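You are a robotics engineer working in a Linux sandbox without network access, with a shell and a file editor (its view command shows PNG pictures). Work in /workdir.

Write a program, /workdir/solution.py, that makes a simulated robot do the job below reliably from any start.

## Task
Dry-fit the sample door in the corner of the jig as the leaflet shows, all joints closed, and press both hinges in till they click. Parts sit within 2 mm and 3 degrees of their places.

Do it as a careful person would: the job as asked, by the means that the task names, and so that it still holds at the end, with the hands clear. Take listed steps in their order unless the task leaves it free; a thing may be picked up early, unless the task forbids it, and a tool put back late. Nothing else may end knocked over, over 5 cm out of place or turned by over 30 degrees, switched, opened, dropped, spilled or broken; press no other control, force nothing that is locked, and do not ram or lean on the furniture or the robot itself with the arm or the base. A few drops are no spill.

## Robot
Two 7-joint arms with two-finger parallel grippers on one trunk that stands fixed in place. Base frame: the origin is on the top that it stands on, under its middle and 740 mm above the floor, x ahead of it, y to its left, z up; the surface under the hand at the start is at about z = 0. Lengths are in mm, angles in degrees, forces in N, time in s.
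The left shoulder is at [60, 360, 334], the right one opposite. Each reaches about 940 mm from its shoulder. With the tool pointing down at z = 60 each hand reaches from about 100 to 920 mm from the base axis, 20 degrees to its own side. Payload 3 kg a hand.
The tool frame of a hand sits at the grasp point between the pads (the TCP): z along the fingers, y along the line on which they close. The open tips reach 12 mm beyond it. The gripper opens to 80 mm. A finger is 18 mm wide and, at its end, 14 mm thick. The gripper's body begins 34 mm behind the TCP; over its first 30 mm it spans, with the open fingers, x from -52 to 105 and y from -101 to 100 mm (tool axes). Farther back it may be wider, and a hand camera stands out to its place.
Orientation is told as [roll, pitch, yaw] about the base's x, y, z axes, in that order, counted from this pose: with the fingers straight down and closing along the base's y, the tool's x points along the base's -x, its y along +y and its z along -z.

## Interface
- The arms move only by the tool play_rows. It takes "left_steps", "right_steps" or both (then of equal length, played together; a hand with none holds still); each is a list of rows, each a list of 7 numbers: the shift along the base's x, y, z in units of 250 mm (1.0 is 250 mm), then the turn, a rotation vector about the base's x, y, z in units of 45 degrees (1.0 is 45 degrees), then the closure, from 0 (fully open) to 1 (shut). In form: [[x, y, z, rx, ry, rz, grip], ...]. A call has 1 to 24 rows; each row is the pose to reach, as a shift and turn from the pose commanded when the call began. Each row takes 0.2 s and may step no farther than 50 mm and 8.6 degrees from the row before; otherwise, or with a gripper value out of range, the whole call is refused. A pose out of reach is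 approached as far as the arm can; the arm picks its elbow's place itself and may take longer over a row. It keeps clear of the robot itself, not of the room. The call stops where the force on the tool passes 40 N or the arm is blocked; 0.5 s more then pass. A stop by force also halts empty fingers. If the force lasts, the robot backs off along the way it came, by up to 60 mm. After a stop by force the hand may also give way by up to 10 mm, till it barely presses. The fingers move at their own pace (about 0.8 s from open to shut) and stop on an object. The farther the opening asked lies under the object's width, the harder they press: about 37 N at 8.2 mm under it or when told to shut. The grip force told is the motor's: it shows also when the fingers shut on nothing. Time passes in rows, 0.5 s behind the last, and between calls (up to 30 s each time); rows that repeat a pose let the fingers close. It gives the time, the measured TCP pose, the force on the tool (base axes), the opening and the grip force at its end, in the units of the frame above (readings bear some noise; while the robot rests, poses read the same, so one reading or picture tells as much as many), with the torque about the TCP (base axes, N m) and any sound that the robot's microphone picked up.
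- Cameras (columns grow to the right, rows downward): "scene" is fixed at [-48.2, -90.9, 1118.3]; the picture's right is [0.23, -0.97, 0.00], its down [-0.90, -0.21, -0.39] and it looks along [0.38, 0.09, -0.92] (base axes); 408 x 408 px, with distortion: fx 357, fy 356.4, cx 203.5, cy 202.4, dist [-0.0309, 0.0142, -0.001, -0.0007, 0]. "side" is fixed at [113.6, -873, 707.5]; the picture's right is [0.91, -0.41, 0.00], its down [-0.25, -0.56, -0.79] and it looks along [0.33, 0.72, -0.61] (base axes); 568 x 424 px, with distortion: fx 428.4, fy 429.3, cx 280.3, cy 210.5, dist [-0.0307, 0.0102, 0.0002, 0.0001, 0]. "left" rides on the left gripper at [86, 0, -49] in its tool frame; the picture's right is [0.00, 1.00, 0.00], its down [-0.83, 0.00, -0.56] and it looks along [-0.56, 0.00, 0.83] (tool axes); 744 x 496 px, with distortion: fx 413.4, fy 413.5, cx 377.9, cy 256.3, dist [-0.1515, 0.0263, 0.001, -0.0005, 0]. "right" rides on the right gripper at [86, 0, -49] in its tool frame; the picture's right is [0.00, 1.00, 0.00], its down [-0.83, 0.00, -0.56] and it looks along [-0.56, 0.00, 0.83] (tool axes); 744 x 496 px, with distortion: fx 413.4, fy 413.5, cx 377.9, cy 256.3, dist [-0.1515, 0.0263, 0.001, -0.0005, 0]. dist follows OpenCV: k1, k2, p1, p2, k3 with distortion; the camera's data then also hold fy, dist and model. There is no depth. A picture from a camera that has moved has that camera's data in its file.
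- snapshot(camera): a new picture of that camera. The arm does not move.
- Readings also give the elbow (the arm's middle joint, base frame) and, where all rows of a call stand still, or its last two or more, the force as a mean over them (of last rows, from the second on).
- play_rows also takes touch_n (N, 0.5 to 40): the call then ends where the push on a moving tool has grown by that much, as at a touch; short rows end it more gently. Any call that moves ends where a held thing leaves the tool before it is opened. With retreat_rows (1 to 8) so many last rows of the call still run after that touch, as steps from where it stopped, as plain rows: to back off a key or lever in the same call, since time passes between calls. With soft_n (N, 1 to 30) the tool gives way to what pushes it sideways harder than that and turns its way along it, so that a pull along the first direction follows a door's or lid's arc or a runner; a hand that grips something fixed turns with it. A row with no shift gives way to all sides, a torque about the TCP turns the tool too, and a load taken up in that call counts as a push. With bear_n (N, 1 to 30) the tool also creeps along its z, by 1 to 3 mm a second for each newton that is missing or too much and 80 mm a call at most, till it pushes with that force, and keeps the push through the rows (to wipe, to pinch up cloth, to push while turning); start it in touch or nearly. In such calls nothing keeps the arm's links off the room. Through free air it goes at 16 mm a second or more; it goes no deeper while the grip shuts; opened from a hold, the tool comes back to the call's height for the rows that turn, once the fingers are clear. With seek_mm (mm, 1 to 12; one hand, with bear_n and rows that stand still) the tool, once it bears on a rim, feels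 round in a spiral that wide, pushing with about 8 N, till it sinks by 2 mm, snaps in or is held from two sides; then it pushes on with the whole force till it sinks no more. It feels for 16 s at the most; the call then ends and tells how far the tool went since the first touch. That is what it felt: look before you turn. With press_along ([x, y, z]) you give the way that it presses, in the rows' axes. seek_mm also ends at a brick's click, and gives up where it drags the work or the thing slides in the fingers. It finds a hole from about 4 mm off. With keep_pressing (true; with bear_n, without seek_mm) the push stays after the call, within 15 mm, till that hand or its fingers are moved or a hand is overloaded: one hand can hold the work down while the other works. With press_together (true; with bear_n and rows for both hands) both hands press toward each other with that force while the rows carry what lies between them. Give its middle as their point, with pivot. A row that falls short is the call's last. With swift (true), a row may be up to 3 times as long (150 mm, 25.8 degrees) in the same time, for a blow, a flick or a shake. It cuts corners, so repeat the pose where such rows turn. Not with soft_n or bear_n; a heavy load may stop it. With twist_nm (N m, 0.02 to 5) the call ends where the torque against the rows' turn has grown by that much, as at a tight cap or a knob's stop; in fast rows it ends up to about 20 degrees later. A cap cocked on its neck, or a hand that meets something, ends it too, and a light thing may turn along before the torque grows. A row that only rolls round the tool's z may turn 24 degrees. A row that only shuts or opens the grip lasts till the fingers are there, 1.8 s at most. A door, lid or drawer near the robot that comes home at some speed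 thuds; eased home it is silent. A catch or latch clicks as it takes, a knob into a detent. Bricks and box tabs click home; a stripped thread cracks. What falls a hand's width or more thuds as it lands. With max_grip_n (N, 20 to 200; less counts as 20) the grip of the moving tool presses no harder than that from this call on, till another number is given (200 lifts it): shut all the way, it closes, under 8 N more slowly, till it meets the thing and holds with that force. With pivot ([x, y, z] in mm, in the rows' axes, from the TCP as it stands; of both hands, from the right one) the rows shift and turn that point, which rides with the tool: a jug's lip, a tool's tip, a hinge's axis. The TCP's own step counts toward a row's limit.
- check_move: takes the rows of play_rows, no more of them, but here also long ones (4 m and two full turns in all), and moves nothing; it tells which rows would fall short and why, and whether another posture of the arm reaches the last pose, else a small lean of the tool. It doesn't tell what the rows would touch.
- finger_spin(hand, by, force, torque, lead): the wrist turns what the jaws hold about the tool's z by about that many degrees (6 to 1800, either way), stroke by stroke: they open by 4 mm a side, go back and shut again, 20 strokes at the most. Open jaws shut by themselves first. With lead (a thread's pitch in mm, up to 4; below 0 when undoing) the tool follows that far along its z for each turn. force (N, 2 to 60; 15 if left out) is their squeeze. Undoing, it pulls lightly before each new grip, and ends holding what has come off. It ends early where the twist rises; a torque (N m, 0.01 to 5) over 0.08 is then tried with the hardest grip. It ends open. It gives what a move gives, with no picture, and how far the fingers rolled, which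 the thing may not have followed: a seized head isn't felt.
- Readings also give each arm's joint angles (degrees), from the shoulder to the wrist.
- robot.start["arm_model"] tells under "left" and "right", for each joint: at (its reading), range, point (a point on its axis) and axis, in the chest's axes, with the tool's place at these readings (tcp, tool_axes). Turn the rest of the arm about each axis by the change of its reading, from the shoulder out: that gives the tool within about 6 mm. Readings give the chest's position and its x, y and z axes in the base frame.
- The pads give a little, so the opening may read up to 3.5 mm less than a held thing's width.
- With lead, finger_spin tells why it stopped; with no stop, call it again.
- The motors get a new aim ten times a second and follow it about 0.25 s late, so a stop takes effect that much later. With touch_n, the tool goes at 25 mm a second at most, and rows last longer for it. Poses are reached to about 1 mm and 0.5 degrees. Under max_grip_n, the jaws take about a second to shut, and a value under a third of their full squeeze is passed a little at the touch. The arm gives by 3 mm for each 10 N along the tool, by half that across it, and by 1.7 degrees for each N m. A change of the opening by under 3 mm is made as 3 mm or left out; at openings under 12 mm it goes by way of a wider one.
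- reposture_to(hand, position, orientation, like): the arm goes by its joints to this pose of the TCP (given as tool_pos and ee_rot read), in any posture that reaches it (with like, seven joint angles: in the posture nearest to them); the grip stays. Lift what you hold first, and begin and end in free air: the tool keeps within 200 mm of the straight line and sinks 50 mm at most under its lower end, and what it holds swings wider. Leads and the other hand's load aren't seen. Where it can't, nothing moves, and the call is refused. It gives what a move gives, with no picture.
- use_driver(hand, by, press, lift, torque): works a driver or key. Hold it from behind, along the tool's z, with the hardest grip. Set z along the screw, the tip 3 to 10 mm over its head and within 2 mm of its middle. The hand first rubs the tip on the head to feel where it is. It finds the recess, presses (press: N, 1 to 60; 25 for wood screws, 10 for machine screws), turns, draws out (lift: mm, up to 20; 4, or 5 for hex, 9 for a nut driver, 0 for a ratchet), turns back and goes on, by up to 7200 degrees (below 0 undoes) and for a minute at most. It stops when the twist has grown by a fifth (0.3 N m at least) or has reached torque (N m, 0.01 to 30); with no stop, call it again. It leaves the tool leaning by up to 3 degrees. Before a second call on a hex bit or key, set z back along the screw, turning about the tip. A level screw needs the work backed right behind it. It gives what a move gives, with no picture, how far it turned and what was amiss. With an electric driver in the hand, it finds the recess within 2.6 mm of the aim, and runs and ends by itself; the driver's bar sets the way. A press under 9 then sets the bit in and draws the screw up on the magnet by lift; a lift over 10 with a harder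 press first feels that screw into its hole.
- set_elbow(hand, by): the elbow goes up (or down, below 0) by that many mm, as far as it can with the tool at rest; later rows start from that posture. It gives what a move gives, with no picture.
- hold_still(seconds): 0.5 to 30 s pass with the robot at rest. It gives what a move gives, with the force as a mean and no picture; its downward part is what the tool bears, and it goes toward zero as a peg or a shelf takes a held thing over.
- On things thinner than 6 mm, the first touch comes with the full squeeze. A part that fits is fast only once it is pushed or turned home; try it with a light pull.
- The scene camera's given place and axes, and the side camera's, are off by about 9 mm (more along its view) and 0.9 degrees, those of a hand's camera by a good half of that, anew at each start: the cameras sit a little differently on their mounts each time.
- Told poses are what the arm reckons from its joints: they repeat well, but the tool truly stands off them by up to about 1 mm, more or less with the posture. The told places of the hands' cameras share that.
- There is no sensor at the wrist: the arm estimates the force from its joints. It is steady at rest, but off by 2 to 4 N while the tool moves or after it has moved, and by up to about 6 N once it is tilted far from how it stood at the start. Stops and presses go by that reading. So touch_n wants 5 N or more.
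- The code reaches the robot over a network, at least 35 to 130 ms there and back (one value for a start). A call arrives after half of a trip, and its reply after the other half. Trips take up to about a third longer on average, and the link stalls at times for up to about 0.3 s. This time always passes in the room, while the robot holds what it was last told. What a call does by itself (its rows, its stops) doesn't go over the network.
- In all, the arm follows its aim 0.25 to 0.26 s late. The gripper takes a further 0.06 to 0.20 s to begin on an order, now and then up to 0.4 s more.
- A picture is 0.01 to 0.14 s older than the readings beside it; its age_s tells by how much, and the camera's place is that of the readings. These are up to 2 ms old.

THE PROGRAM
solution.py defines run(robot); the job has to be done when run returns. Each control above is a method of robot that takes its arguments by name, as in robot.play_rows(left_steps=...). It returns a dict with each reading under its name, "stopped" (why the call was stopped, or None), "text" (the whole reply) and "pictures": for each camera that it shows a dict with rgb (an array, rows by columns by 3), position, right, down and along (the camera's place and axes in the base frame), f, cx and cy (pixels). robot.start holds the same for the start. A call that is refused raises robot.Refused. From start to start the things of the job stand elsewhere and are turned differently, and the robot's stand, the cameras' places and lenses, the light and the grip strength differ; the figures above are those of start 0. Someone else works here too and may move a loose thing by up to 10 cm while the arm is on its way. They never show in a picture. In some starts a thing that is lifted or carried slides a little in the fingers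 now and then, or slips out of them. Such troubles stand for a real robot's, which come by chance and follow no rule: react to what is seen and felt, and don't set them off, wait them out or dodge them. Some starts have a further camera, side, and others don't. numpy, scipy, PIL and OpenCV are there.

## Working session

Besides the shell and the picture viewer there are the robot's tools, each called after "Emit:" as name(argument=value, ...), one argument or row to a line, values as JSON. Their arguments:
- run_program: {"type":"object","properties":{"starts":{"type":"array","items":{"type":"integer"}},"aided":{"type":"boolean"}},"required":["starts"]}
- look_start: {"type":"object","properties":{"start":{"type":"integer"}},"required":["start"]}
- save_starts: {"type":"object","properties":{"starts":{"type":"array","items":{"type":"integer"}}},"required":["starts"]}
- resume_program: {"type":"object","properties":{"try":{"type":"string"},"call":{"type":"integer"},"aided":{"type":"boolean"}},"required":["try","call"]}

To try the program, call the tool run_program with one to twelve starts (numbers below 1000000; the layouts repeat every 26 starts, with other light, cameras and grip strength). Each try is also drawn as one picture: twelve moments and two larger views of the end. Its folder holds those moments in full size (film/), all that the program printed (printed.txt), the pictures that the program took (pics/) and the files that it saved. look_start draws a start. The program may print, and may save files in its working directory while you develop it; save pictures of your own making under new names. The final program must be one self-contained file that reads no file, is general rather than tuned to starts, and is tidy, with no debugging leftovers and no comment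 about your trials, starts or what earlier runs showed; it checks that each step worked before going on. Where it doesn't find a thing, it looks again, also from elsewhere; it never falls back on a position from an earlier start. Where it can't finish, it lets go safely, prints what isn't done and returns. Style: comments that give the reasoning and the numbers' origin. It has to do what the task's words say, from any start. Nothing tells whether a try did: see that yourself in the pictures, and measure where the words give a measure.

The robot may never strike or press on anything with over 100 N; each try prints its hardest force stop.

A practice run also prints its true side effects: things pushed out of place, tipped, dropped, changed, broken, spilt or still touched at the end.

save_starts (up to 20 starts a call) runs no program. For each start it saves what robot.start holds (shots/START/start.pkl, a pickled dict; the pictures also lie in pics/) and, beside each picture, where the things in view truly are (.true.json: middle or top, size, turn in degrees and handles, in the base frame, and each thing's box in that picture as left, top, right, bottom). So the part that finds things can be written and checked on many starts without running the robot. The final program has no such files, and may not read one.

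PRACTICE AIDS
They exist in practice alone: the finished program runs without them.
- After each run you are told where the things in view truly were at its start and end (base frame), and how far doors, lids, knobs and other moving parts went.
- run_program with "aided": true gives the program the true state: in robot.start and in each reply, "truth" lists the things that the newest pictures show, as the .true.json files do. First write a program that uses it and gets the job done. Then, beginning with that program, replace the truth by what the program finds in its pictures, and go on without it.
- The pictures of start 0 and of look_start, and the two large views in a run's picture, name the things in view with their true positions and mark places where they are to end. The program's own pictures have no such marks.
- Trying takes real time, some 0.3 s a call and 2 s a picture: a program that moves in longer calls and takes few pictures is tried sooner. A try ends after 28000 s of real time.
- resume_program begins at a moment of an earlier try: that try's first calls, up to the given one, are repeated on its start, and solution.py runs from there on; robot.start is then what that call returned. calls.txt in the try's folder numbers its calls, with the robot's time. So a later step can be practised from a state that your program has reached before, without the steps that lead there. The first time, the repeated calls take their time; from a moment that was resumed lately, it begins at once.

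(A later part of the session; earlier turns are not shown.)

```bash
cd /workdir; cat dev/p4_shop.py
```

```text
# ---------------------------------------------------------------------------------------------
# Looking around: the jig, the cameras' calibration and the whereabouts of the parts
# ---------------------------------------------------------------------------------------------

JIG_MIDDLE = vec(135, 160, JIG_TOP)
DOOR_CORNERS = corners((-10, -10, DOOR_TOP), (270, 320, DOOR_TOP))
JIG_CORNERS = corners((-22, -22, JIG_TOP), (284, 335, JIG_TOP))
AREA = vec(-280, -420), vec(440, 740)       # the clear table round the jig, in the jig's frame
BENCH_EDGE = -272.0                         # behind the table; its top is at 160, with tools on it
SURVEY = [(260, -170), (30, -170), (-90, 500), (170, 500)]
LOOK_FLOOR = DOOR_TOP + HINGE.thick + 6      # a hinge that has gone astray may stand on the door
FLOORS = 0, JIG_TOP, BATTEN_TOP, PANEL_TOP, DOOR_TOP        # what a dropped part may lie on
NEEDED = {BORED_STILE: 1, PLAIN_STILE: 1, RAIL: 2, SLAT: 4, HINGE: 2}


class Thing:
    """A part, and its poses in the jig's frame when first seen and when last seen or set down."""

    def __init__(self, kind, pose):
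        self.kind, self.home, self.pose = kind, pose, pose
        self.groove_known = kind not in (RAIL, PLAIN_STILE)     # bores lie away from the groove

    def distance(self, points):
        return self.kind.body.distance(self.pose.inverse()(points))


def patch(middle, half_x, half_y):
    return middle + corners((-half_x, -half_y, 0), (half_x, half_y, 0))


def on_jig(point):
    return JIG_BODIES[4].distance(vec(*point[:2], 5)) < 0


class Shop:
    """The two arms, what they have seen, and the looking that keeps this up to date."""

    def __init__(self, robot):
        self.robot, self.room = robot, Room()
        self.arms = [Arm(robot, name, self.room) for name in ("left", "right")]
        self.arms[0].other, self.arms[1].other = self.arms[::-1]
        self.busy = None                    # the arm at work; the other one is parked
        self.loose, self.fitted = [], []
        self.target = None                  # the part that is being fitted
        self.setbacks = 0                   # on the present part; each makes choices vary more
        self.whim = np.random.default_rng(0)

    def park(self, arm, floor=LOOK_FLOOR):
        """High up at the arm's own side, above anything that stands on the table."""
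        self.mark_hinges()
        arm.travel([arm.frame.inverse() * Pose((330, 600 * arm.side, 400), tool_axes(40 * arm.side))], floor)
        arm.parked = arm.joints

    def use(self, arm):
        if self.busy not in (None, arm):
            self.park(self.busy)
        self.busy = arm

    def choose(self, options, arms=None, further=None):
        """Of options (penalty, groups of poses, anything), the one that an arm does most easily,
        as (arm, option). The poses of a group are reached from one another by rows. `further` adds
        a cost of up to 20 that is slow to work out, so it is asked only of the best few."""
        self.mark_hinges()
        ranked, bound = [], np.inf
        penalties = [option[0] + self.whim.uniform(0, 2 * self.setbacks) for option in options]
        for penalty, option in sorted(zip(penalties, options), key=lambda pair: pair[0]):
            for arm in arms or self.arms:
                cost = penalty + (1.5 if self.busy not in (None, arm) else 0.0)
                for poses in option[1]:
                    # A stretched arm gives way more, and reaches across the other one's place.
                    cost += max(0, np.linalg.norm((arm.frame(poses[0].p) - arm.shoulder)[:2]) - 520) / 70
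                    cost += arm.cost(poses) if cost < bound else np.inf
                if cost < bound:
                    ranked.append((cost, arm, option))
                    bound = min(bound, cost + (20 if further else 0))
        best, least = None, np.inf
        for cost, arm, option in sorted(ranked, key=lambda item: item[0])[:30]:
            cost += min(further(arm, option), 20) if further and cost < least else 0
            if cost < least:
                best, least = (arm, option), cost
        if best is None:
            raise OutOfReach("no arm reaches there")
        return best

    # -- taking pictures ----------------------------------------------------------------------

    def snap(self, arm):
        return View(self.robot.snapshot(camera=arm.name)["pictures"][arm.name], arm)

    def look(self, points, eyes, arms=None, floor=LOOK_FLOOR):
        """A picture of `points` from one of the places `eyes`; the earlier ones are preferred."""
        options = []
        for (rank, eye), yaw, pitch in itertools.product(enumerate(eyes), range(0, 360, 30), (0, 16, 32)):
            axes = tool_axes(yaw, pitch)
            x, y, z = ((points - eye) @ axes @ CAMERA_AXES).T
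            # 1 is the picture's border, or the row where the fingers begin.
            off = max(np.abs(x / z).max() / 0.9, np.abs(y / z + 0.14).max() / 0.47)
            tool = Pose(eye - axes @ CAMERA_AT, axes)
            if z.min() > 0 and off < 1.5 and tool(FINGER_TIPS)[:, 2].min() > min(floor, LOOK_FLOOR):
                options.append((0.8 * min(rank, 1) + off ** 2 + 15 * max(0, off - 1), [[tool]]))
        arm, (_, (poses,)) = self.choose(options, arms)
        self.use(arm)
        arm.travel(poses, floor)
        return self.snap(arm)

    def look_down(self, points, height, arms=None, floor=LOOK_FLOOR):
        middle = points.mean(0)
        eyes = [vec(*middle[:2], 0) + vec(x, y, 1) * height
                for x, y in ((0, 0), (0.3, 0), (-0.3, 0), (0, 0.3), (0, -0.3))]
        return self.look(points, eyes, arms, floor)

    def others(self, thing):
        return [other for other in self.loose + self.fitted if other is not thing]

    def covers(self, but=None):
        """Bodies that may hide edges: the jig's and those of the fitted parts."""
        return ([(Pose.flat(0, 0, 0, 0), body) for body in JIG_BODIES[2:4]]
                + [(thing.pose, thing.kind.body) for thing in self.fitted if thing is not but])

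    def anchor(self, view, thing=None):
        """Re-seat a picture on the jig that it shows: this takes the arm's own error of up to a
        millimetre out of what is measured in it."""
        covers = self.covers()[2:] + ([(thing.pose, thing.kind.body)] if thing else [])
        fit = Fit(JIG, Pose.flat(0, 0, 0, 0), [view], (2, 2, 0, 0, 0, 0.5), covers, (4, 3, 2, 2))
        if fit.share > 0.6:
            view.told = fit.pose.inverse() * view.told

    # -- getting ready ------------------------------------------------------------------------

    def jig_in(self, views, low, high, yaw):
        (score, pose), = Plan(views, low, high, 4.0).search(JIG, Pose.flat(0, 0, 0, 0), yaw + np.arange(-30, 31, 3), 1)
        return pose if score > 0.25 else None

    def find_jig(self):
        """The jig's rough pose in the base frame: from the fixed camera, or else by the hands."""
        views = [View(self.robot.snapshot(camera="scene")["pictures"]["scene"])]
        for y in (200, -200, 550, -550, None):
            jig = self.jig_in(views, (-50, -1000), (900, 1000), 180)
            if jig:
                return jig
            if y:
                views.append(self.look_down(patch(vec(380, y, 0), 150, 250), 480, floor=340))
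        raise Trouble("the jig is nowhere to be seen")

    def mark_room(self, frame, foot, half_width):
        """Tell the arms about the leaflet, whose struts stand 80 mm in from its sides, and to keep
        above whatever is beyond the clear area."""
        card, face = Pose((0, 0, 0), turn(0, LEAFLET_SLOPE)), (turn(0, LEAFLET_SLOPE) @ UP, (0, -3, 0))
        self.room.set_box("card", frame * foot * card, (-half_width, -3, -7), (half_width, 302, 3))
        self.room.set_box("struts", frame * foot, (80 - half_width, -3, 0), (half_width - 80, 180, 270), [face])
        self.room.set_box("bench", frame, (-900, -900, 0), (BENCH_EDGE, 1500, 165))
        self.room.set_box("tools", frame, (-900, -900, 0), (BENCH_EDGE - 50, 1500, 330))
        self.room.set_box("beside", frame, (-900, AREA[1][1], 0), (200, 1500, 270))

    def calibrate(self, arm):
        """A hand camera sits up to 15 mm and a degree off its told place. Seen with the wrist
        turned different ways, the jig gives both that error and its own pose; two views side by
        side tell the jig's turn from the camera's."""
        views = [self.look_down(JIG_CORNERS, 340, [arm])]
        jig = self.jig_in(views, (-130, -130), (400, 450), 0)
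        if jig is None:
            raise Trouble(f"the {arm.name} camera does not see the jig")
        wide = (24, 14, 8, 4, 2, 2)
        fit = Fit(JIG, jig, views, reaches=wide, mount=arm.mount)
        for yaw, aside in ((-120, 0), (-65, 0), (0, 140), (0, -140), (65, 0), (120, 0)):
            options = []
            for less, height in itertools.product((1, 0.8, 0.6), (190, 240)):
                axes = tool_axes(180 + yaw * less)
                eye = fit.pose(JIG_MIDDLE + (0, aside * less, 0)) - axes @ CAMERA_AXES[:, 2] * height / CAMERA_AXES[2, 2]
                options.append((10 * (1 - less) + height / 200, [[Pose(eye - axes @ CAMERA_AT, axes)]]))
            try:
                arm.travel(self.choose(options, [arm])[1][1][0], 110)
            except Trouble:
                continue
            views.append(self.snap(arm))
            fit = Fit(JIG, fit.pose, views, reaches=wide, mount=arm.mount)
        if len(views) < 6 or fit.share < 0.8:
            raise Trouble(f"the {arm.name} camera could not be calibrated")
        arm.shift_frame(fit.pose)

    def find_leaflet(self):
        points = corners((-50, -110, 0), (-170, 420, 240))[[0, 2, 5, 7]]
        view = self.look(points, [vec(x, 155, 380) for x in (130, 60, 200)])
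        rest = Pose((0, 0, 0), turn(0, LEAFLET_SLOPE))
        (_, pose), = Plan([view], (-320, -220), (20, 530), 4.0).search(LEAFLET, rest, range(78, 103, 2), 1)
        fit = Fit(LEAFLET, pose, [view], covers=self.covers())
        if fit.share > 0.5 and fit.slack < 1.5:
            self.mark_room(view.arm.frame, fit.pose * rest.inverse(), 213)

    def get_ready(self):
        for arm in self.arms:
            arm.move(arm.aim.shifted(UP * max(1, 400 - arm.aim.p[2])), 40)
            arm.parked = arm.joints
        for arm in self.arms:
            self.park(arm, 340)
        jig = self.find_jig()
        # Until the leaflet has been seen, a broad strip behind the back fence is kept clear.
        self.mark_room(jig, Pose.flat(-10, 160, 0, 90), 300)
        for arm in self.arms:
            arm.shift_frame(jig)
        for arm in list(self.arms):
            for attempt in range(3):
                try:
                    self.calibrate(arm)
                    break
                except Trouble:
                    arm.mount[:] = 0
            else:
                self.arms.remove(arm)       # the jig is out of this arm's reach
        if not self.arms:
            raise Trouble("neither hand camera could be calibrated")
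        self.mark_room(self.arms[0].frame, Pose.flat(-40, 157, 0, 90), 270)
        self.find_leaflet()

    # -- finding parts ------------------------------------------------------------------------

    def bore_side(self, pose, views):
        """+1 or -1 if a stile has bores on that side of its middle line, 0 if it is plain."""
        spots = {side: pose([(x + dx, 18 * side, 0) for x in (-90, 90) for dx in (-5, 0, 5)]) for side in (1, -1)}
        plain = pose([(x, 0, 0) for x in range(-140, 141, 10)])
        view = max(views, key=lambda view: view.sees(view.project(plain)).sum() - abs(view.camera.p[2]) / 1e3)
        for side, points in spots.items():
            points = points[view.sees(view.project(points))]
            if len(points) and np.median(view.warmth(points)) > np.median(view.warmth(plain)) + 0.25:
                return side
        return 0

    def footing(self, kind, pose, floor, things):
        """How well the jig and `things` would hold a part at the height `floor`: 1 if it lies squarely
        on them, less if it would lean, 0 if it would float. One picture alone does not tell a near
        thing from a far one well."""
        points = pose([kind.middle + (x * kind.length, 0, z * kind.thick) for x in np.linspace(-0.4, 0.4, 17)
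                       for z in ((0,) if kind is not HINGE or pose.R[2, 2] > 0.9 else (-0.35, 0.4))])
        tops = [(body, body.top) for body in JIG_BODIES]
        tops += [(thing, thing.pose.p[2]) for thing in things if thing.kind is not HINGE]
        under = np.max([top * (body.distance(points * (1, 1, 0) + UP * (top - 1)) < 0) for body, top in tops], 0)
        under = np.maximum(under, kind.laid_out_on * (floor > 0))
        bears = np.abs(under - floor) < 3
        if bears.any() and under.max() < floor + 3:
            if np.linalg.norm((points[bears].mean(0) - points.mean(0))[:2]) < 0.15 * kind.length:
                return 1.0
        return 0.6 * (under.min() - 3 < floor < under.max() + 3)

    def sightings(self, kind, plan, floors, known):
        """Likely poses of a kind of part that lies on one of the heights `floors`, best first,
        leaving out the places of the things `known`."""
        yaws = range(0, 360, 6) if kind is HINGE else range(0, 180, 3)
        found, covers = [], self.covers()
        for rest, floor in itertools.product(kind.rests, floors):
            for score, pose in plan.search(kind.shape, rest.shifted(UP * floor), yaws, 8):
                footing = self.footing(kind, pose, floor, known)
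                if score < 0.2 or not footing:
                    continue
                if kind is HINGE:           # it is small, so views from afar only blur the verdict
                    view = max(plan.views, key=lambda view: len(kind.shape.samples(pose, view, covers))
                               / np.linalg.norm(view.camera.p - pose.p))
                    fit = best_fit(kind.shape, around(pose, 2), [view], covers=covers, reaches=(4, 3, 2))
                else:
                    fit = Fit(kind.shape, pose, plan.views, covers=covers, reaches=(6, 4, 2))
                found.append((score * footing * fit.worth, fit.pose))
        things = []                         # a board is worth about 1, a hinge 0.4, chance edges 0.15
        for worth, pose in sorted(found, key=lambda item: -item[0]):
            side = self.bore_side(pose, plan.views) if kind in (BORED_STILE, PLAIN_STILE) else 0
            if (worth > 0.15 and bool(side) == (kind is BORED_STILE)
                    and all(other.distance(pose(kind.middle)) > 3 for other in known + things)):
                things.append(Thing(kind, pose * Pose.flat(0, 0, 0, 180 * (side < 0))))
        return things

    def survey(self, height=380):
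        """Look over the whole table, and list the loose parts afresh."""
        views = []
        for x, y in SURVEY:
            try:
                views.append(self.look_down(patch(vec(x, y, 0), 120, 220), height))
            except Trouble:
                continue
        self.loose = []
        plan = Plan(views, *AREA, 2.5)
        for kind, count in NEEDED.items():
            count -= sum(thing.kind is kind for thing in self.fitted)
            if count:
                self.loose += self.sightings(kind, plan, [kind.laid_out_on], self.loose + self.fitted)[:count]

    def mark_hinges(self):
        """Hinges are the only parts tall enough to be in the way of a hand."""
        for name in ("target", *range(NEEDED[HINGE])):
            self.room.solids.pop(name, None)
        for k, thing in enumerate(thing for thing in self.loose + self.fitted if thing.kind is HINGE):
            self.room.set_box("target" if thing is self.target else k, self.arms[0].frame * thing.pose,
                              HINGE.low, HINGE.high)

    def measure(self, thing, views, partly=False):
        """Fit a thing near its known pose; True, and the pose is kept, if it is really there.
        It is taken to rest as before unless another height or tilt fits clearly better. A picture
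        that shows it only `partly` can confirm its pose, but not move it far."""
        kind, covers = thing.kind, self.covers(thing)
        level = best_fit(kind.shape, around(thing.pose, 4), views, ON_TABLE, covers)
        best, pose = level, level.pose
        if level.worth < 1.1:
            roll = 5 if kind is HINGE or len(views) > 1 else 0.5
            free = Fit(kind.shape, pose, views, (10, 10, 10, roll, 5, 5), covers, axes=pose.R)
            if free.worth > level.worth + 0.1:
                best = free
                if np.abs(free.pose(kind.corners) - pose(kind.corners))[:, 2].max() > 4.8:
                    pose = free.pose
        # Metal shows its edges less well; an upright hinge's flange all but hides its cup.
        share, worst = (0.78, 0.45) if kind is not HINGE else (0.47, 0.25 if pose.R[2, 2] < 0.9 else -1)
        pinned = level.slack < 1.6 or partly and np.linalg.norm(pose.p - thing.pose.p) < 6
        apart = all(other.distance(pose(kind.middle)) > 0 for other in self.fitted if other is not thing)
        if best.share > share and best.worst > worst and pinned and apart:
            thing.pose = pose
            return True
        return False

    def look_at(self, thing):
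        points = thing.pose(thing.kind.corners)
        middle = points.mean(0)
        height = 195 if thing.kind is HINGE else 260
        view = self.look_down(points + (JIG_MIDDLE - middle) * (0.3, 0.3, 0) * on_jig(middle), height)
        if on_jig(middle):
            self.anchor(view, thing)
        return view

    def observe(self, thing):
        """Bring a thing's pose up to date, searching for it if it is not where it was."""
        if not self.measure(thing, [self.look_at(thing)]):
            self.search(thing)
        if not thing.groove_known:
            self.find_groove(thing)

    def search(self, thing):
        """Look for a thing that was moved or dropped: round its last place, then further out."""
        last, kind = thing.pose, thing.kind
        height = 400 + self.whim.uniform(-60, 40) * bool(self.setbacks)
        for x, y in [last.p[:2], JIG_MIDDLE[:2], *SURVEY]:
            try:
                view = self.look_down(patch(vec(x, y, 0), 150, 220), height)
            except Trouble:
                continue
            plan = Plan([view], np.maximum(AREA[0], (x - 300, y - 340)), np.minimum(AREA[1], (x + 300, y + 340)), 2.5)
            for found in self.sightings(kind, plan, FLOORS, self.others(thing))[:3]:
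                try:
                    close = self.look_at(found)
                except Trouble:
                    continue
                if self.measure(found, [close]) or self.measure(found, [view, close]):
                    thing.pose = found.pose
                    if not found.groove_known:      # from above it looks the same either way round
                        turned = wrap(found.pose.yaw - last.yaw)
                        thing.pose = found.pose * Pose.flat(0, 0, 0, 180 * (abs(turned) > 90))
                        thing.groove_known &= np.linalg.norm(found.pose.p - last.p) < 15
                    return
        raise Trouble(f"a {kind.name} is nowhere to be seen")

    def shows_groove(self, thing, side):
        """Look at one long side of a board at a slant. A groove is a band of bare wood between two
        painted ones, warmer than both by 0.25 or more. None if that side is not to be seen."""
        face = side * thing.kind.width / 2
        bands = vec(*[[(x, face, z) for x in range(-60, 61, 5)] for z in (-3, -10.5, -16)])
        eyes = [thing.pose((x, face + side * out, out * 1.2)) for out in (105, 160) for x in (0, 50, -50, 100, -100)]
        try:
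            view = self.look(thing.pose(bands[0]), eyes, floor=DOOR_TOP + 10)
        except Trouble:
            return None
        seen = Thing(thing.kind, thing.pose)
        if not self.measure(seen, [view], partly=True):
            return None
        points = seen.pose(bands)
        shown = view.sees(view.project(points)).all(0)
        for place, body in self.covers(thing) + [(t.pose, t.kind.body) for t in self.loose if t is not thing]:
            shown &= ~body.hides(place.inverse()(points[2]), place.inverse()(view.camera.p), 0)
        if shown.sum() < 8:
            return None
        upper, middle, lower = np.median(view.warmth(points[:, shown] + UP * vec(-2, 0, 2)[:, None, None, None]), 2).T
        return (middle - np.maximum(upper, lower)).max() > 0.15

    def find_groove(self, thing):
        """Turn a board's frame so that -y is its grooved side. Only a groove that was seen settles
        this; a plain side gives a guess, which is checked once the board lies on the jig."""
        guess = -1
        for side in sorted((-1, 1), key=lambda side: -side * thing.pose.R[0, 1]):
            grooved = self.shows_groove(thing, side)
            if grooved is not None:
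                guess = side if grooved else -side
            if grooved:
                thing.groove_known = True
                break
        thing.pose = thing.pose * Pose.flat(0, 0, 0, 90 + 90 * guess)
```

```bash
cd /workdir; sed -n 1,340p dev/p5_job.py
```

```text
# ---------------------------------------------------------------------------------------------
# The job
# ---------------------------------------------------------------------------------------------

HOVER = 75.0                # above a grip: the camera then sees a board's sides and one end
CARRY_FLOOR = DOOR_TOP + 14                 # what is carried stays above this
TOUCH = 9.0                 # N; safely over the 2 to 6 N by which the force reading drifts
HARDEST_PRESS = 32.0        # N; a push fit needs up to 25 N, and the robot stops itself at 40 N
ATTEMPTS = 8                # looks at one part before the whole door is looked at again
PATIENCE = 12               # setbacks on one part before the job is given up
ROUNDS = 70                 # looks at the whole door; eleven do if nothing goes wrong
NEAR, NEAR_ENOUGH = 0.8, 1.4                # mm aimed for and mm accepted, of the 2 mm allowed
SHALLOW = 4.6               # fingers that hold the frame no deeper than this pass over the slats
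PANEL_MIDDLE = vec(128.5, 152.5, PANEL_TOP)


class Step:
    """One part of the leaflet's sequence. `place` is its pose in the finished door. It is laid
    down at the offset `way[0]` from there and slid along the further offsets. An offset below zero
    lies beyond a stop: the arm gives 1.5 mm for 10 N, so the joint is closed with about 10 N."""

    def __init__(self, name, kind, x, y, yaw, way):
        self.name, self.kind, self.way = name, kind, np.array(way, float)
        self.place = Pose.flat(x, y, PANEL_TOP if kind is SLAT else DOOR_TOP, yaw)

    def at(self, offset):
        return self.place.shifted((*offset, 0))

    def error(self, pose):
        """Offset (x, y, z) of a pose from the place, and its turn in degrees."""
        return pose.p - self.place.p, wrap(pose.yaw - self.place.yaw, 180 if self.kind is SLAT else 360)

    def off(self, pose, limit):
        """Whether a pose is off by over `limit` along x and along y. Where a fence or a groove's
        bottom stops the part, a little beyond is the camera's error. A slat that stands a little
        proud is left to the second rail."""
        offset, yaw = self.error(pose)
        stopped = (self.way[-1] < 0) | (self.kind is SLAT)
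        off = (offset[:2] > (limit, 2.5 if self.kind is SLAT else limit)) | (offset[:2] < -np.maximum(limit, 2 * stopped))
        off[0] |= abs(yaw) > limit or abs(offset[2]) > 1.5
        return off

    def in_line(self, pose):
        """Whether a part lies so that it may be caught in a joint. Along its length it may have been
        shoved by a hand's width."""
        offset, yaw = self.error(pose)
        furthest = self.way[0] + 12 + 95 * np.abs(self.place.R[:2, 0])
        return (offset[:2] > -12).all() and (offset[:2] < furthest).all() and abs(wrap(yaw, 180)) < 10

    def under_way(self, pose):
        """Whether a part lies where it can be slid home from. The last slat may have tipped over
        the battens' ends."""
        offset, yaw = self.error(pose)
        return self.in_line(pose) and (offset > (-3, -3, -5)).all() and offset[2] < 2.5 and abs(yaw) < 8


# The door is 257 by 305 mm, with the 40 mm slats centred in it. The grooves are a good millimetre
# deeper than the slats need, so the slats and the second rail are set by measure and not against a
# stop. Slats are laid a finger's thickness apart; the last one must still touch the battens.
STEPS = ([Step("bored stile", BORED_STILE, 28.5, 152.5, 90, [(4.5, 14), (1, 4), (-1.5, -1.5)]),
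          Step("first rail", RAIL, 128.5, 28.5, 180, [(23, 12), (14, -0.3), (-1.5, -1.2)])]
         + [Step(f"slat {k + 1}", SLAT, 68.6 + 40.15 * k, 152.4, 90, [(gap, 20), (gap, 0)])
            for k, gap in enumerate((27, 23, 23, 19.5))]
         + [Step("second rail", RAIL, 128.5, 276.5, 0, [(23, 25), (13, 17), (0.4, 17), (0.4, 0), (-1.2, 0)]),
            Step("plain stile", PLAIN_STILE, 228.5, 152.5, -90, [(29, 12), (16, -0.3), (-2, -1.2)])])


def hover(pose):
    return above(pose, HOVER)


def load_of(thing, grip):
    """Points of a held thing, in tool axes. It may swivel between the pads, so it is taken to reach
    as far as it would with 20 degrees either way; soon after that it meets the hand's body."""
    outline = grip.inverse()(thing.kind.outline)
    return np.vstack([outline @ turn(1, swivel) for swivel in (-20, 20)])


def lifted(pose, load):
    return above(pose, max(40, CARRY_FLOOR + 8 - pose(with_tips(load))[:, 2].min()))


def pinch(x, depth, yaw, pitch):
    """A grip across a board, in the board's frame, with the tips `depth` under its top face."""
    lowest = TIP * math.cos(math.radians(pitch)) + FINGER_WIDTH / 2 * abs(math.sin(math.radians(pitch)))
    return Pose((x, 0, lowest - depth), tool_axes(yaw, pitch))


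def tipped(thing):
    return thing.pose.R[2, 2] < math.cos(math.radians(4))


def floor_under(hinge):
    return min(hinge(np.c_[body.outline, np.full(len(body.outline), z)])[:, 2].min()
               for body in HINGE_BODIES for z in (body.bottom, body.top))


def arm_way(hinge):
    """The heading in which a lying hinge's arm points."""
    return math.degrees(math.atan2(hinge.R[1, 2], hinge.R[0, 2]))


def lying_grip(hinge, along, heading, pitch, lowest):
    """A grip on a lying hinge's arm, `along` mm from the flange, in the hinge's frame. The heading
    counts from the way the arm points; the TCP stays `lowest` above the floor."""
    point = hinge((0, ARM_MIDDLE, along))
    point[2] = max(point[2], floor_under(hinge) + lowest)
    return hinge.inverse() * Pose(point, tool_axes(arm_way(hinge) + heading, pitch))


def tilted_grip(hinge):
    """The hand leans over the arm's tip by 47 degrees: its body then just clears the floor."""
    return lying_grip(hinge, ARM_TOP - 13, 0, 47, 18)


def wing_grip(hinge, side, heading, pitch):
    """A grip on a lying hinge from a dowel's end to the flange's face, clear of the cup. The
    hand's long side then lies along the hinge, which suits one that lies close by the leaflet."""
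    point = hinge((28.5 * side, -3, -3.3))
    point[2] = floor_under(hinge) + 15 + abs(pitch) / 12
    return hinge.inverse() * Pose(point, tool_axes(arm_way(hinge) + heading, pitch))


def upright_grip(heading, pitch):
    """From above. At the heading 90 the camera sees the flange and, past it, the bores."""
    return Pose((0, ARM_MIDDLE, ARM_TOP - 13), tool_axes(heading, pitch))


class Joiner(Shop):
    """Puts the door together. Each part is looked at, the action that its state calls for is
    done, and it is looked at again, until it lies in its place."""

    def __init__(self, robot):
        super().__init__(robot)
        self.held = None                    # the thing in the busy hand, and the grip on it
        self.bumps = []                     # where the fingers met something unknown on this part
        self.closed = False                 # whether the last look showed every joint closed

    @property
    def boards(self):
        return [thing for thing in self.fitted if thing.kind is not HINGE]

    # -- gripping -----------------------------------------------------------------------------

    def finger_room(self, thing, tool, width):
        """How far each finger may open beyond `width` and still be as far off the neighbours;
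        0 if it would come down on one."""
        for spare in (4, 3, 2.2, 1.6):
            points = tool([(x, side * (width / 2 + y), TIP - z) for side in (1, -1) for x in (-9, 0, 9)
                           for y in np.linspace(2, FINGER_THICK + 2 * spare, 4) for z in (0, 5, 10)])
            if all(body.distance(points).min() > 0 for body in self.others(thing) + JIG_BODIES):
                return spare
        return 0

    def grip_option(self, thing, grip, width, penalty, goal, askew=0):
        """An option for `choose`: gripping a thing across `width` and bringing it to the pose
        `goal`. Jaws that come `askew` turn the thing to themselves as they shut."""
        tool = Pose(thing.pose(grip.p), turn(2, askew) @ thing.pose.R @ grip.R)
        span = width
        if thing.kind is HINGE:
            span = 16 + (width + 24 * abs(math.sin(math.radians(askew)))) / math.cos(math.radians(askew))
        spare = self.finger_room(thing, tool, span)
        penalty += (4 - spare) ** 2 + 6 * sum(np.linalg.norm(tool.p - bump) < 19 for bump in self.bumps)
        return (penalty, [[hover(pose), pose] for pose in (tool, goal * grip)],
                thing.pose.inverse() * tool, grip, width, span + 2 * max(spare, 1.5))

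    def close_on(self, arm, thing, grip, width, opening):
        """Take a last look from just above a thing, come down to a grip with the jaws at `opening`,
        shut them and check the width held. The tips feel their way from above its top."""
        arm.set_gap(FULL_GAP)
        if not self.measure(thing, [self.snap(arm)], partly=True):
            raise Trouble(f"the {thing.kind.name} is not where it was")
        tool = thing.pose * grip
        arm.closure = 1 - opening / FULL_GAP
        top = max(DOOR_TOP, thing.pose(thing.kind.corners)[:, 2].max())
        arm.go(above(tool, max(20, top + 5 + TIP - tool.p[2])), settle=1)
        if arm.move(tool, 10, touch_n=TOUCH):
            self.bumps.append(tool.p)
            raise Trouble("the fingers met something on their way down")
        arm.set_gap(0)
        if not width - 6 < arm.gap < width + 2:
            raise Trouble("the grip missed")

    def take(self, thing, options):
        """Grip a thing in the best of some ways. The posture is chosen with the way to its goal in
        mind. Returns the arm, the grip and where the hand is to bring it."""
        def way_on(arm, option):
            _, ((over, tool), (_, put)), _, grip, _, _ = option
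            load = load_of(thing, grip)
            start, end = max(over, lifted(tool, load), key=lambda pose: pose.p[2]), lifted(put, load)
            return arm.glide(start, end, arm.choices([start, tool]), arm.choices([end, put]), CARRY_FLOOR, load)

        arm, option = self.choose(options, further=lambda arm, option: way_on(arm, option)[0])
        _, (poses, (_, put)), approach, grip, width, opening = option
        _, chain = way_on(arm, option)
        self.use(arm)
        arm.travel(poses, like=None if chain is None else chain[0])
        self.close_on(arm, thing, approach, width, opening)
        return arm, grip, put

    def carry(self, arm, thing, grip, put):
        """Lift what the hand grips and bring it over `put`: gliding low if the arm can, so that it
        does not fall far if it slips, and else by any free way."""
        load, self.held = load_of(thing, grip), (thing, grip)
        arm.go(lifted(arm.aim, load), 12)
        poses = [lifted(put, load), put, hover(put)]
        _, chain = arm.glide(arm.aim, poses[0], (np.zeros(1), arm.joints[None]), arm.choices(poses), CARRY_FLOOR, load)
        if chain is None or not arm.follow(chain[1:], CARRY_FLOOR - 4, load):
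            arm.travel(poses, CARRY_FLOOR, load)
        if arm.gap < 5:
            raise Trouble(f"the {thing.kind.name} has slipped out")

    def set_down(self, arm, put, press):
        """Lower what is held till it lies. It may have slid down in the fingers by some mm."""
        arm.go(above(put, 20), 12)
        if not arm.move(above(put, 6), 4, touch_n=TOUCH):
            arm.move(above(put, -press), 1.5, touch_n=TOUCH)
        if arm.pose.p[2] > put.p[2] + 8:
            raise Trouble("something is in the way where a part is to be set down")

    def let_go(self, arm, spare):
        self.held = None
        arm.set_gap(min(FULL_GAP, arm.gap + 1 + 2 * spare))
        arm.go(above(arm.aim, 12), 12)
        arm.go(above(arm.aim, HOVER - 12), 35)

    def recover(self):
        """After a setback: put down what is still held, right where it is, and rise clear."""
        self.setbacks += 1
        arm = self.busy
        if self.held:
            thing, grip = self.held
            arm.set_gap(0)                  # if it has slipped out, the fingers may still be closing
            if arm.gap > 5 and arm.force[2] < TOUCH:
                lowest = (arm.pose * grip.inverse())(thing.kind.corners)[:, 2].min()
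                arm.move(above(arm.aim, -lowest - 3), 3, touch_n=TOUCH)
            thing.pose, self.held = arm.pose * grip.inverse(), None
        if arm.closure > 0.99 and arm.gap > 2:
            arm.set_gap(min(FULL_GAP, arm.gap + 6))
        arm.move(above(arm.aim, max(5, LOOK_FLOOR + TIP + 5 - arm.aim.p[2])), 20)

    # -- boards -------------------------------------------------------------------------------

    def draw_out(self, arm, thing, step):
        """If the gripped part lies in or near its place, open its joints the way they close."""
        offset = step.error(thing.pose)[0][:2]
        if step.in_line(thing.pose):
            for stop in step.way[::-1]:
                arm.move(arm.aim.shifted((*np.maximum(0, stop - offset), 0)), 3, touch_n=20)
                offset = np.maximum(offset, stop)

    def drag_cost(self, thing, shift):
        """How poor a shift along the table is as a way to make a board easy to grip. It should meet
        nothing, and end with room at its sides, well inside the table and away from the shoulders."""
        kind, frame = thing.kind, self.arms[0].frame
        rim, goal = thing.pose(kind.shape.points - UP * kind.thick / 3), thing.pose.shifted(shift)
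        swept = np.vstack([rim + shift * share for share in np.linspace(0.1, 1, 10)])
        cost = np.linalg.norm(shift) / 50 + 10 * (not self.finger_room(thing, goal * pinch(0, 5, 0, 0), kind.width + 10))
        for body in self.others(thing) + JIG_BODIES:
            if body.distance(swept).min() < min(0, body.distance(rim).min()) - 1:
                cost += 8 if body in self.loose else 30
        before, during = (self.room.distance(frame(points), True).min() for points in (rim, swept))
        cost += 30 * (during < min(10, before)) + np.abs(goal.p[:2] - np.clip(goal.p[:2], *WELL_INSIDE)).sum() / 30
        return cost + sum(max(0, 260 - np.linalg.norm((frame(goal.p) - arm.shoulder)[:2])) for arm in self.arms) / 10

    def drag(self, thing):
        """Where there is no room to grip a board, the shut fingers bear on its top with some 15 N
        and slide it out. The stroke is brisk: on a slow one they creep over the paint."""
        shifts = [turn(2, way)[:, 0] * far for way in range(0, 360, 30) for far in (30, 60, 100, 150)]
        shifts = sorted(((self.drag_cost(thing, shift), shift) for shift in shifts), key=lambda pair: pair[0])[:16]
        options = []
        for x, heading, pitch in itertools.product((0, -0.2, 0.2, -0.4, 0.4), range(0, 360, 30), (0, 20, 40, 55)):
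            start = thing.pose * pinch(x * thing.kind.length, 0, heading, pitch)
            if any(np.isfinite(arm.cost([start])) for arm in self.arms):
                options += [(cost + abs(x) * 12 + pitch / 15,
                             [[above(start, 30), start, start.shifted(shift), above(start.shifted(shift), 30)]])
                            for cost, shift in shifts]
        arm, (_, (poses,)) = self.choose(options)
        _, start, end, _ = poses
        self.use(arm)
        arm.travel(poses)
        arm.closure = 1.0
        arm.go(above(start, 12), settle=3)
        if not arm.move(above(start, -12), 1.5, touch_n=TOUCH):
            raise Trouble(f"the {thing.kind.name} is not under the fingers")
        arm.move(above(arm.aim, -4), 2)
        arm.move(arm.aim.shifted(end.p - start.p), 20)
        thing.pose = thing.pose.shifted((arm.pose.p - start.p) * (1, 1, 0))
        arm.go(above(arm.aim, 34), 20)

    def board_options(self, thing, step, goals):
        """Grips on a board for which the fingers have room, with the poses `goals` to bring it to.
        The frame's parts are held by their top 8 mm, so that the fingers clear fence and battens.
        A board that is held off its middle tends to swivel, but one right under a shoulder is
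        reached only near an end."""
        kind, options = thing.kind, []
        for goal, x, yaw, pitch in itertools.product(goals, (0, -15, 15, -30, 30, -45, 45, -60, 60, -80, 80),
                                                     (0, 180), (0, 12, -10, 18, 24, 34, -20)):
            if kind is not SLAT:
                depth = SHALLOW if step.in_line(thing.pose) else 8
            elif x * goal.R[1, 0] > 70:     # here and near the middle, the fingers miss rest and battens
                x, depth = math.copysign(87, x), 8.5
            else:
                depth = 8.5 if abs(x) <= 15 else 5
            spot = thing.pose((x, 0, 0))
            grip = pinch(x, min(depth, spot[2] - JIG_TOP * on_jig(spot) - 1), yaw, pitch)
            if abs(x) < kind.length / 2 - 10 and self.finger_room(thing, thing.pose * grip, kind.width):
                penalty = abs(pitch) / 5 + min(abs(x) / 12, 4) + abs(x) / 60 + 3 * (depth < 8)
                options.append(self.grip_option(thing, grip, kind.width, penalty, goal))
        return options

    def move_board(self, thing, step, goal, flips):
        """Carry a board to a pose, either way round if it `flips`, and set it down without letting go."""
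        goals = [goal * Pose.flat(0, 0, 0, 180 * k) for k in range(1 + flips)]
        try:
            arm, grip, put = self.take(thing, self.board_options(thing, step, goals))
        except OutOfReach:
            self.drag(thing)
            raise Trouble(f"the {thing.kind.name} had to be dragged out first") from None
        self.draw_out(arm, thing, step)
        self.loosen(thing)
        self.carry(arm, thing, grip, put)
        self.set_down(arm, put, 0.5)
        return arm, grip

    def lay(self, thing, step):
        """Bring a board to the jig. A slat goes on into the rail's groove before it is let go, since
        the last one would tip off the battens' ends."""
        arm, grip = self.move_board(thing, step, step.at(step.way[0]), step.kind is SLAT)
        if step.kind is SLAT:
            arm.move(arm.aim.shifted((*(step.way[1] - step.way[0]), 0)), 3, touch_n=TOUCH)
        laid = arm.pose * grip.inverse()
        thing.pose = Pose.flat(*laid.p[:2], step.place.p[2], laid.yaw)
        self.let_go(arm, 1.5 if step.kind is SLAT else 2.2)

    def take_out(self, thing, step):
        """Undo a step: draw the part out the way it went in, and put it back where it was found."""
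        arm, grip = self.move_board(thing, step, thing.home, True)
        thing.pose = Pose.flat(*thing.home.p, (arm.pose * grip.inverse()).yaw)
```

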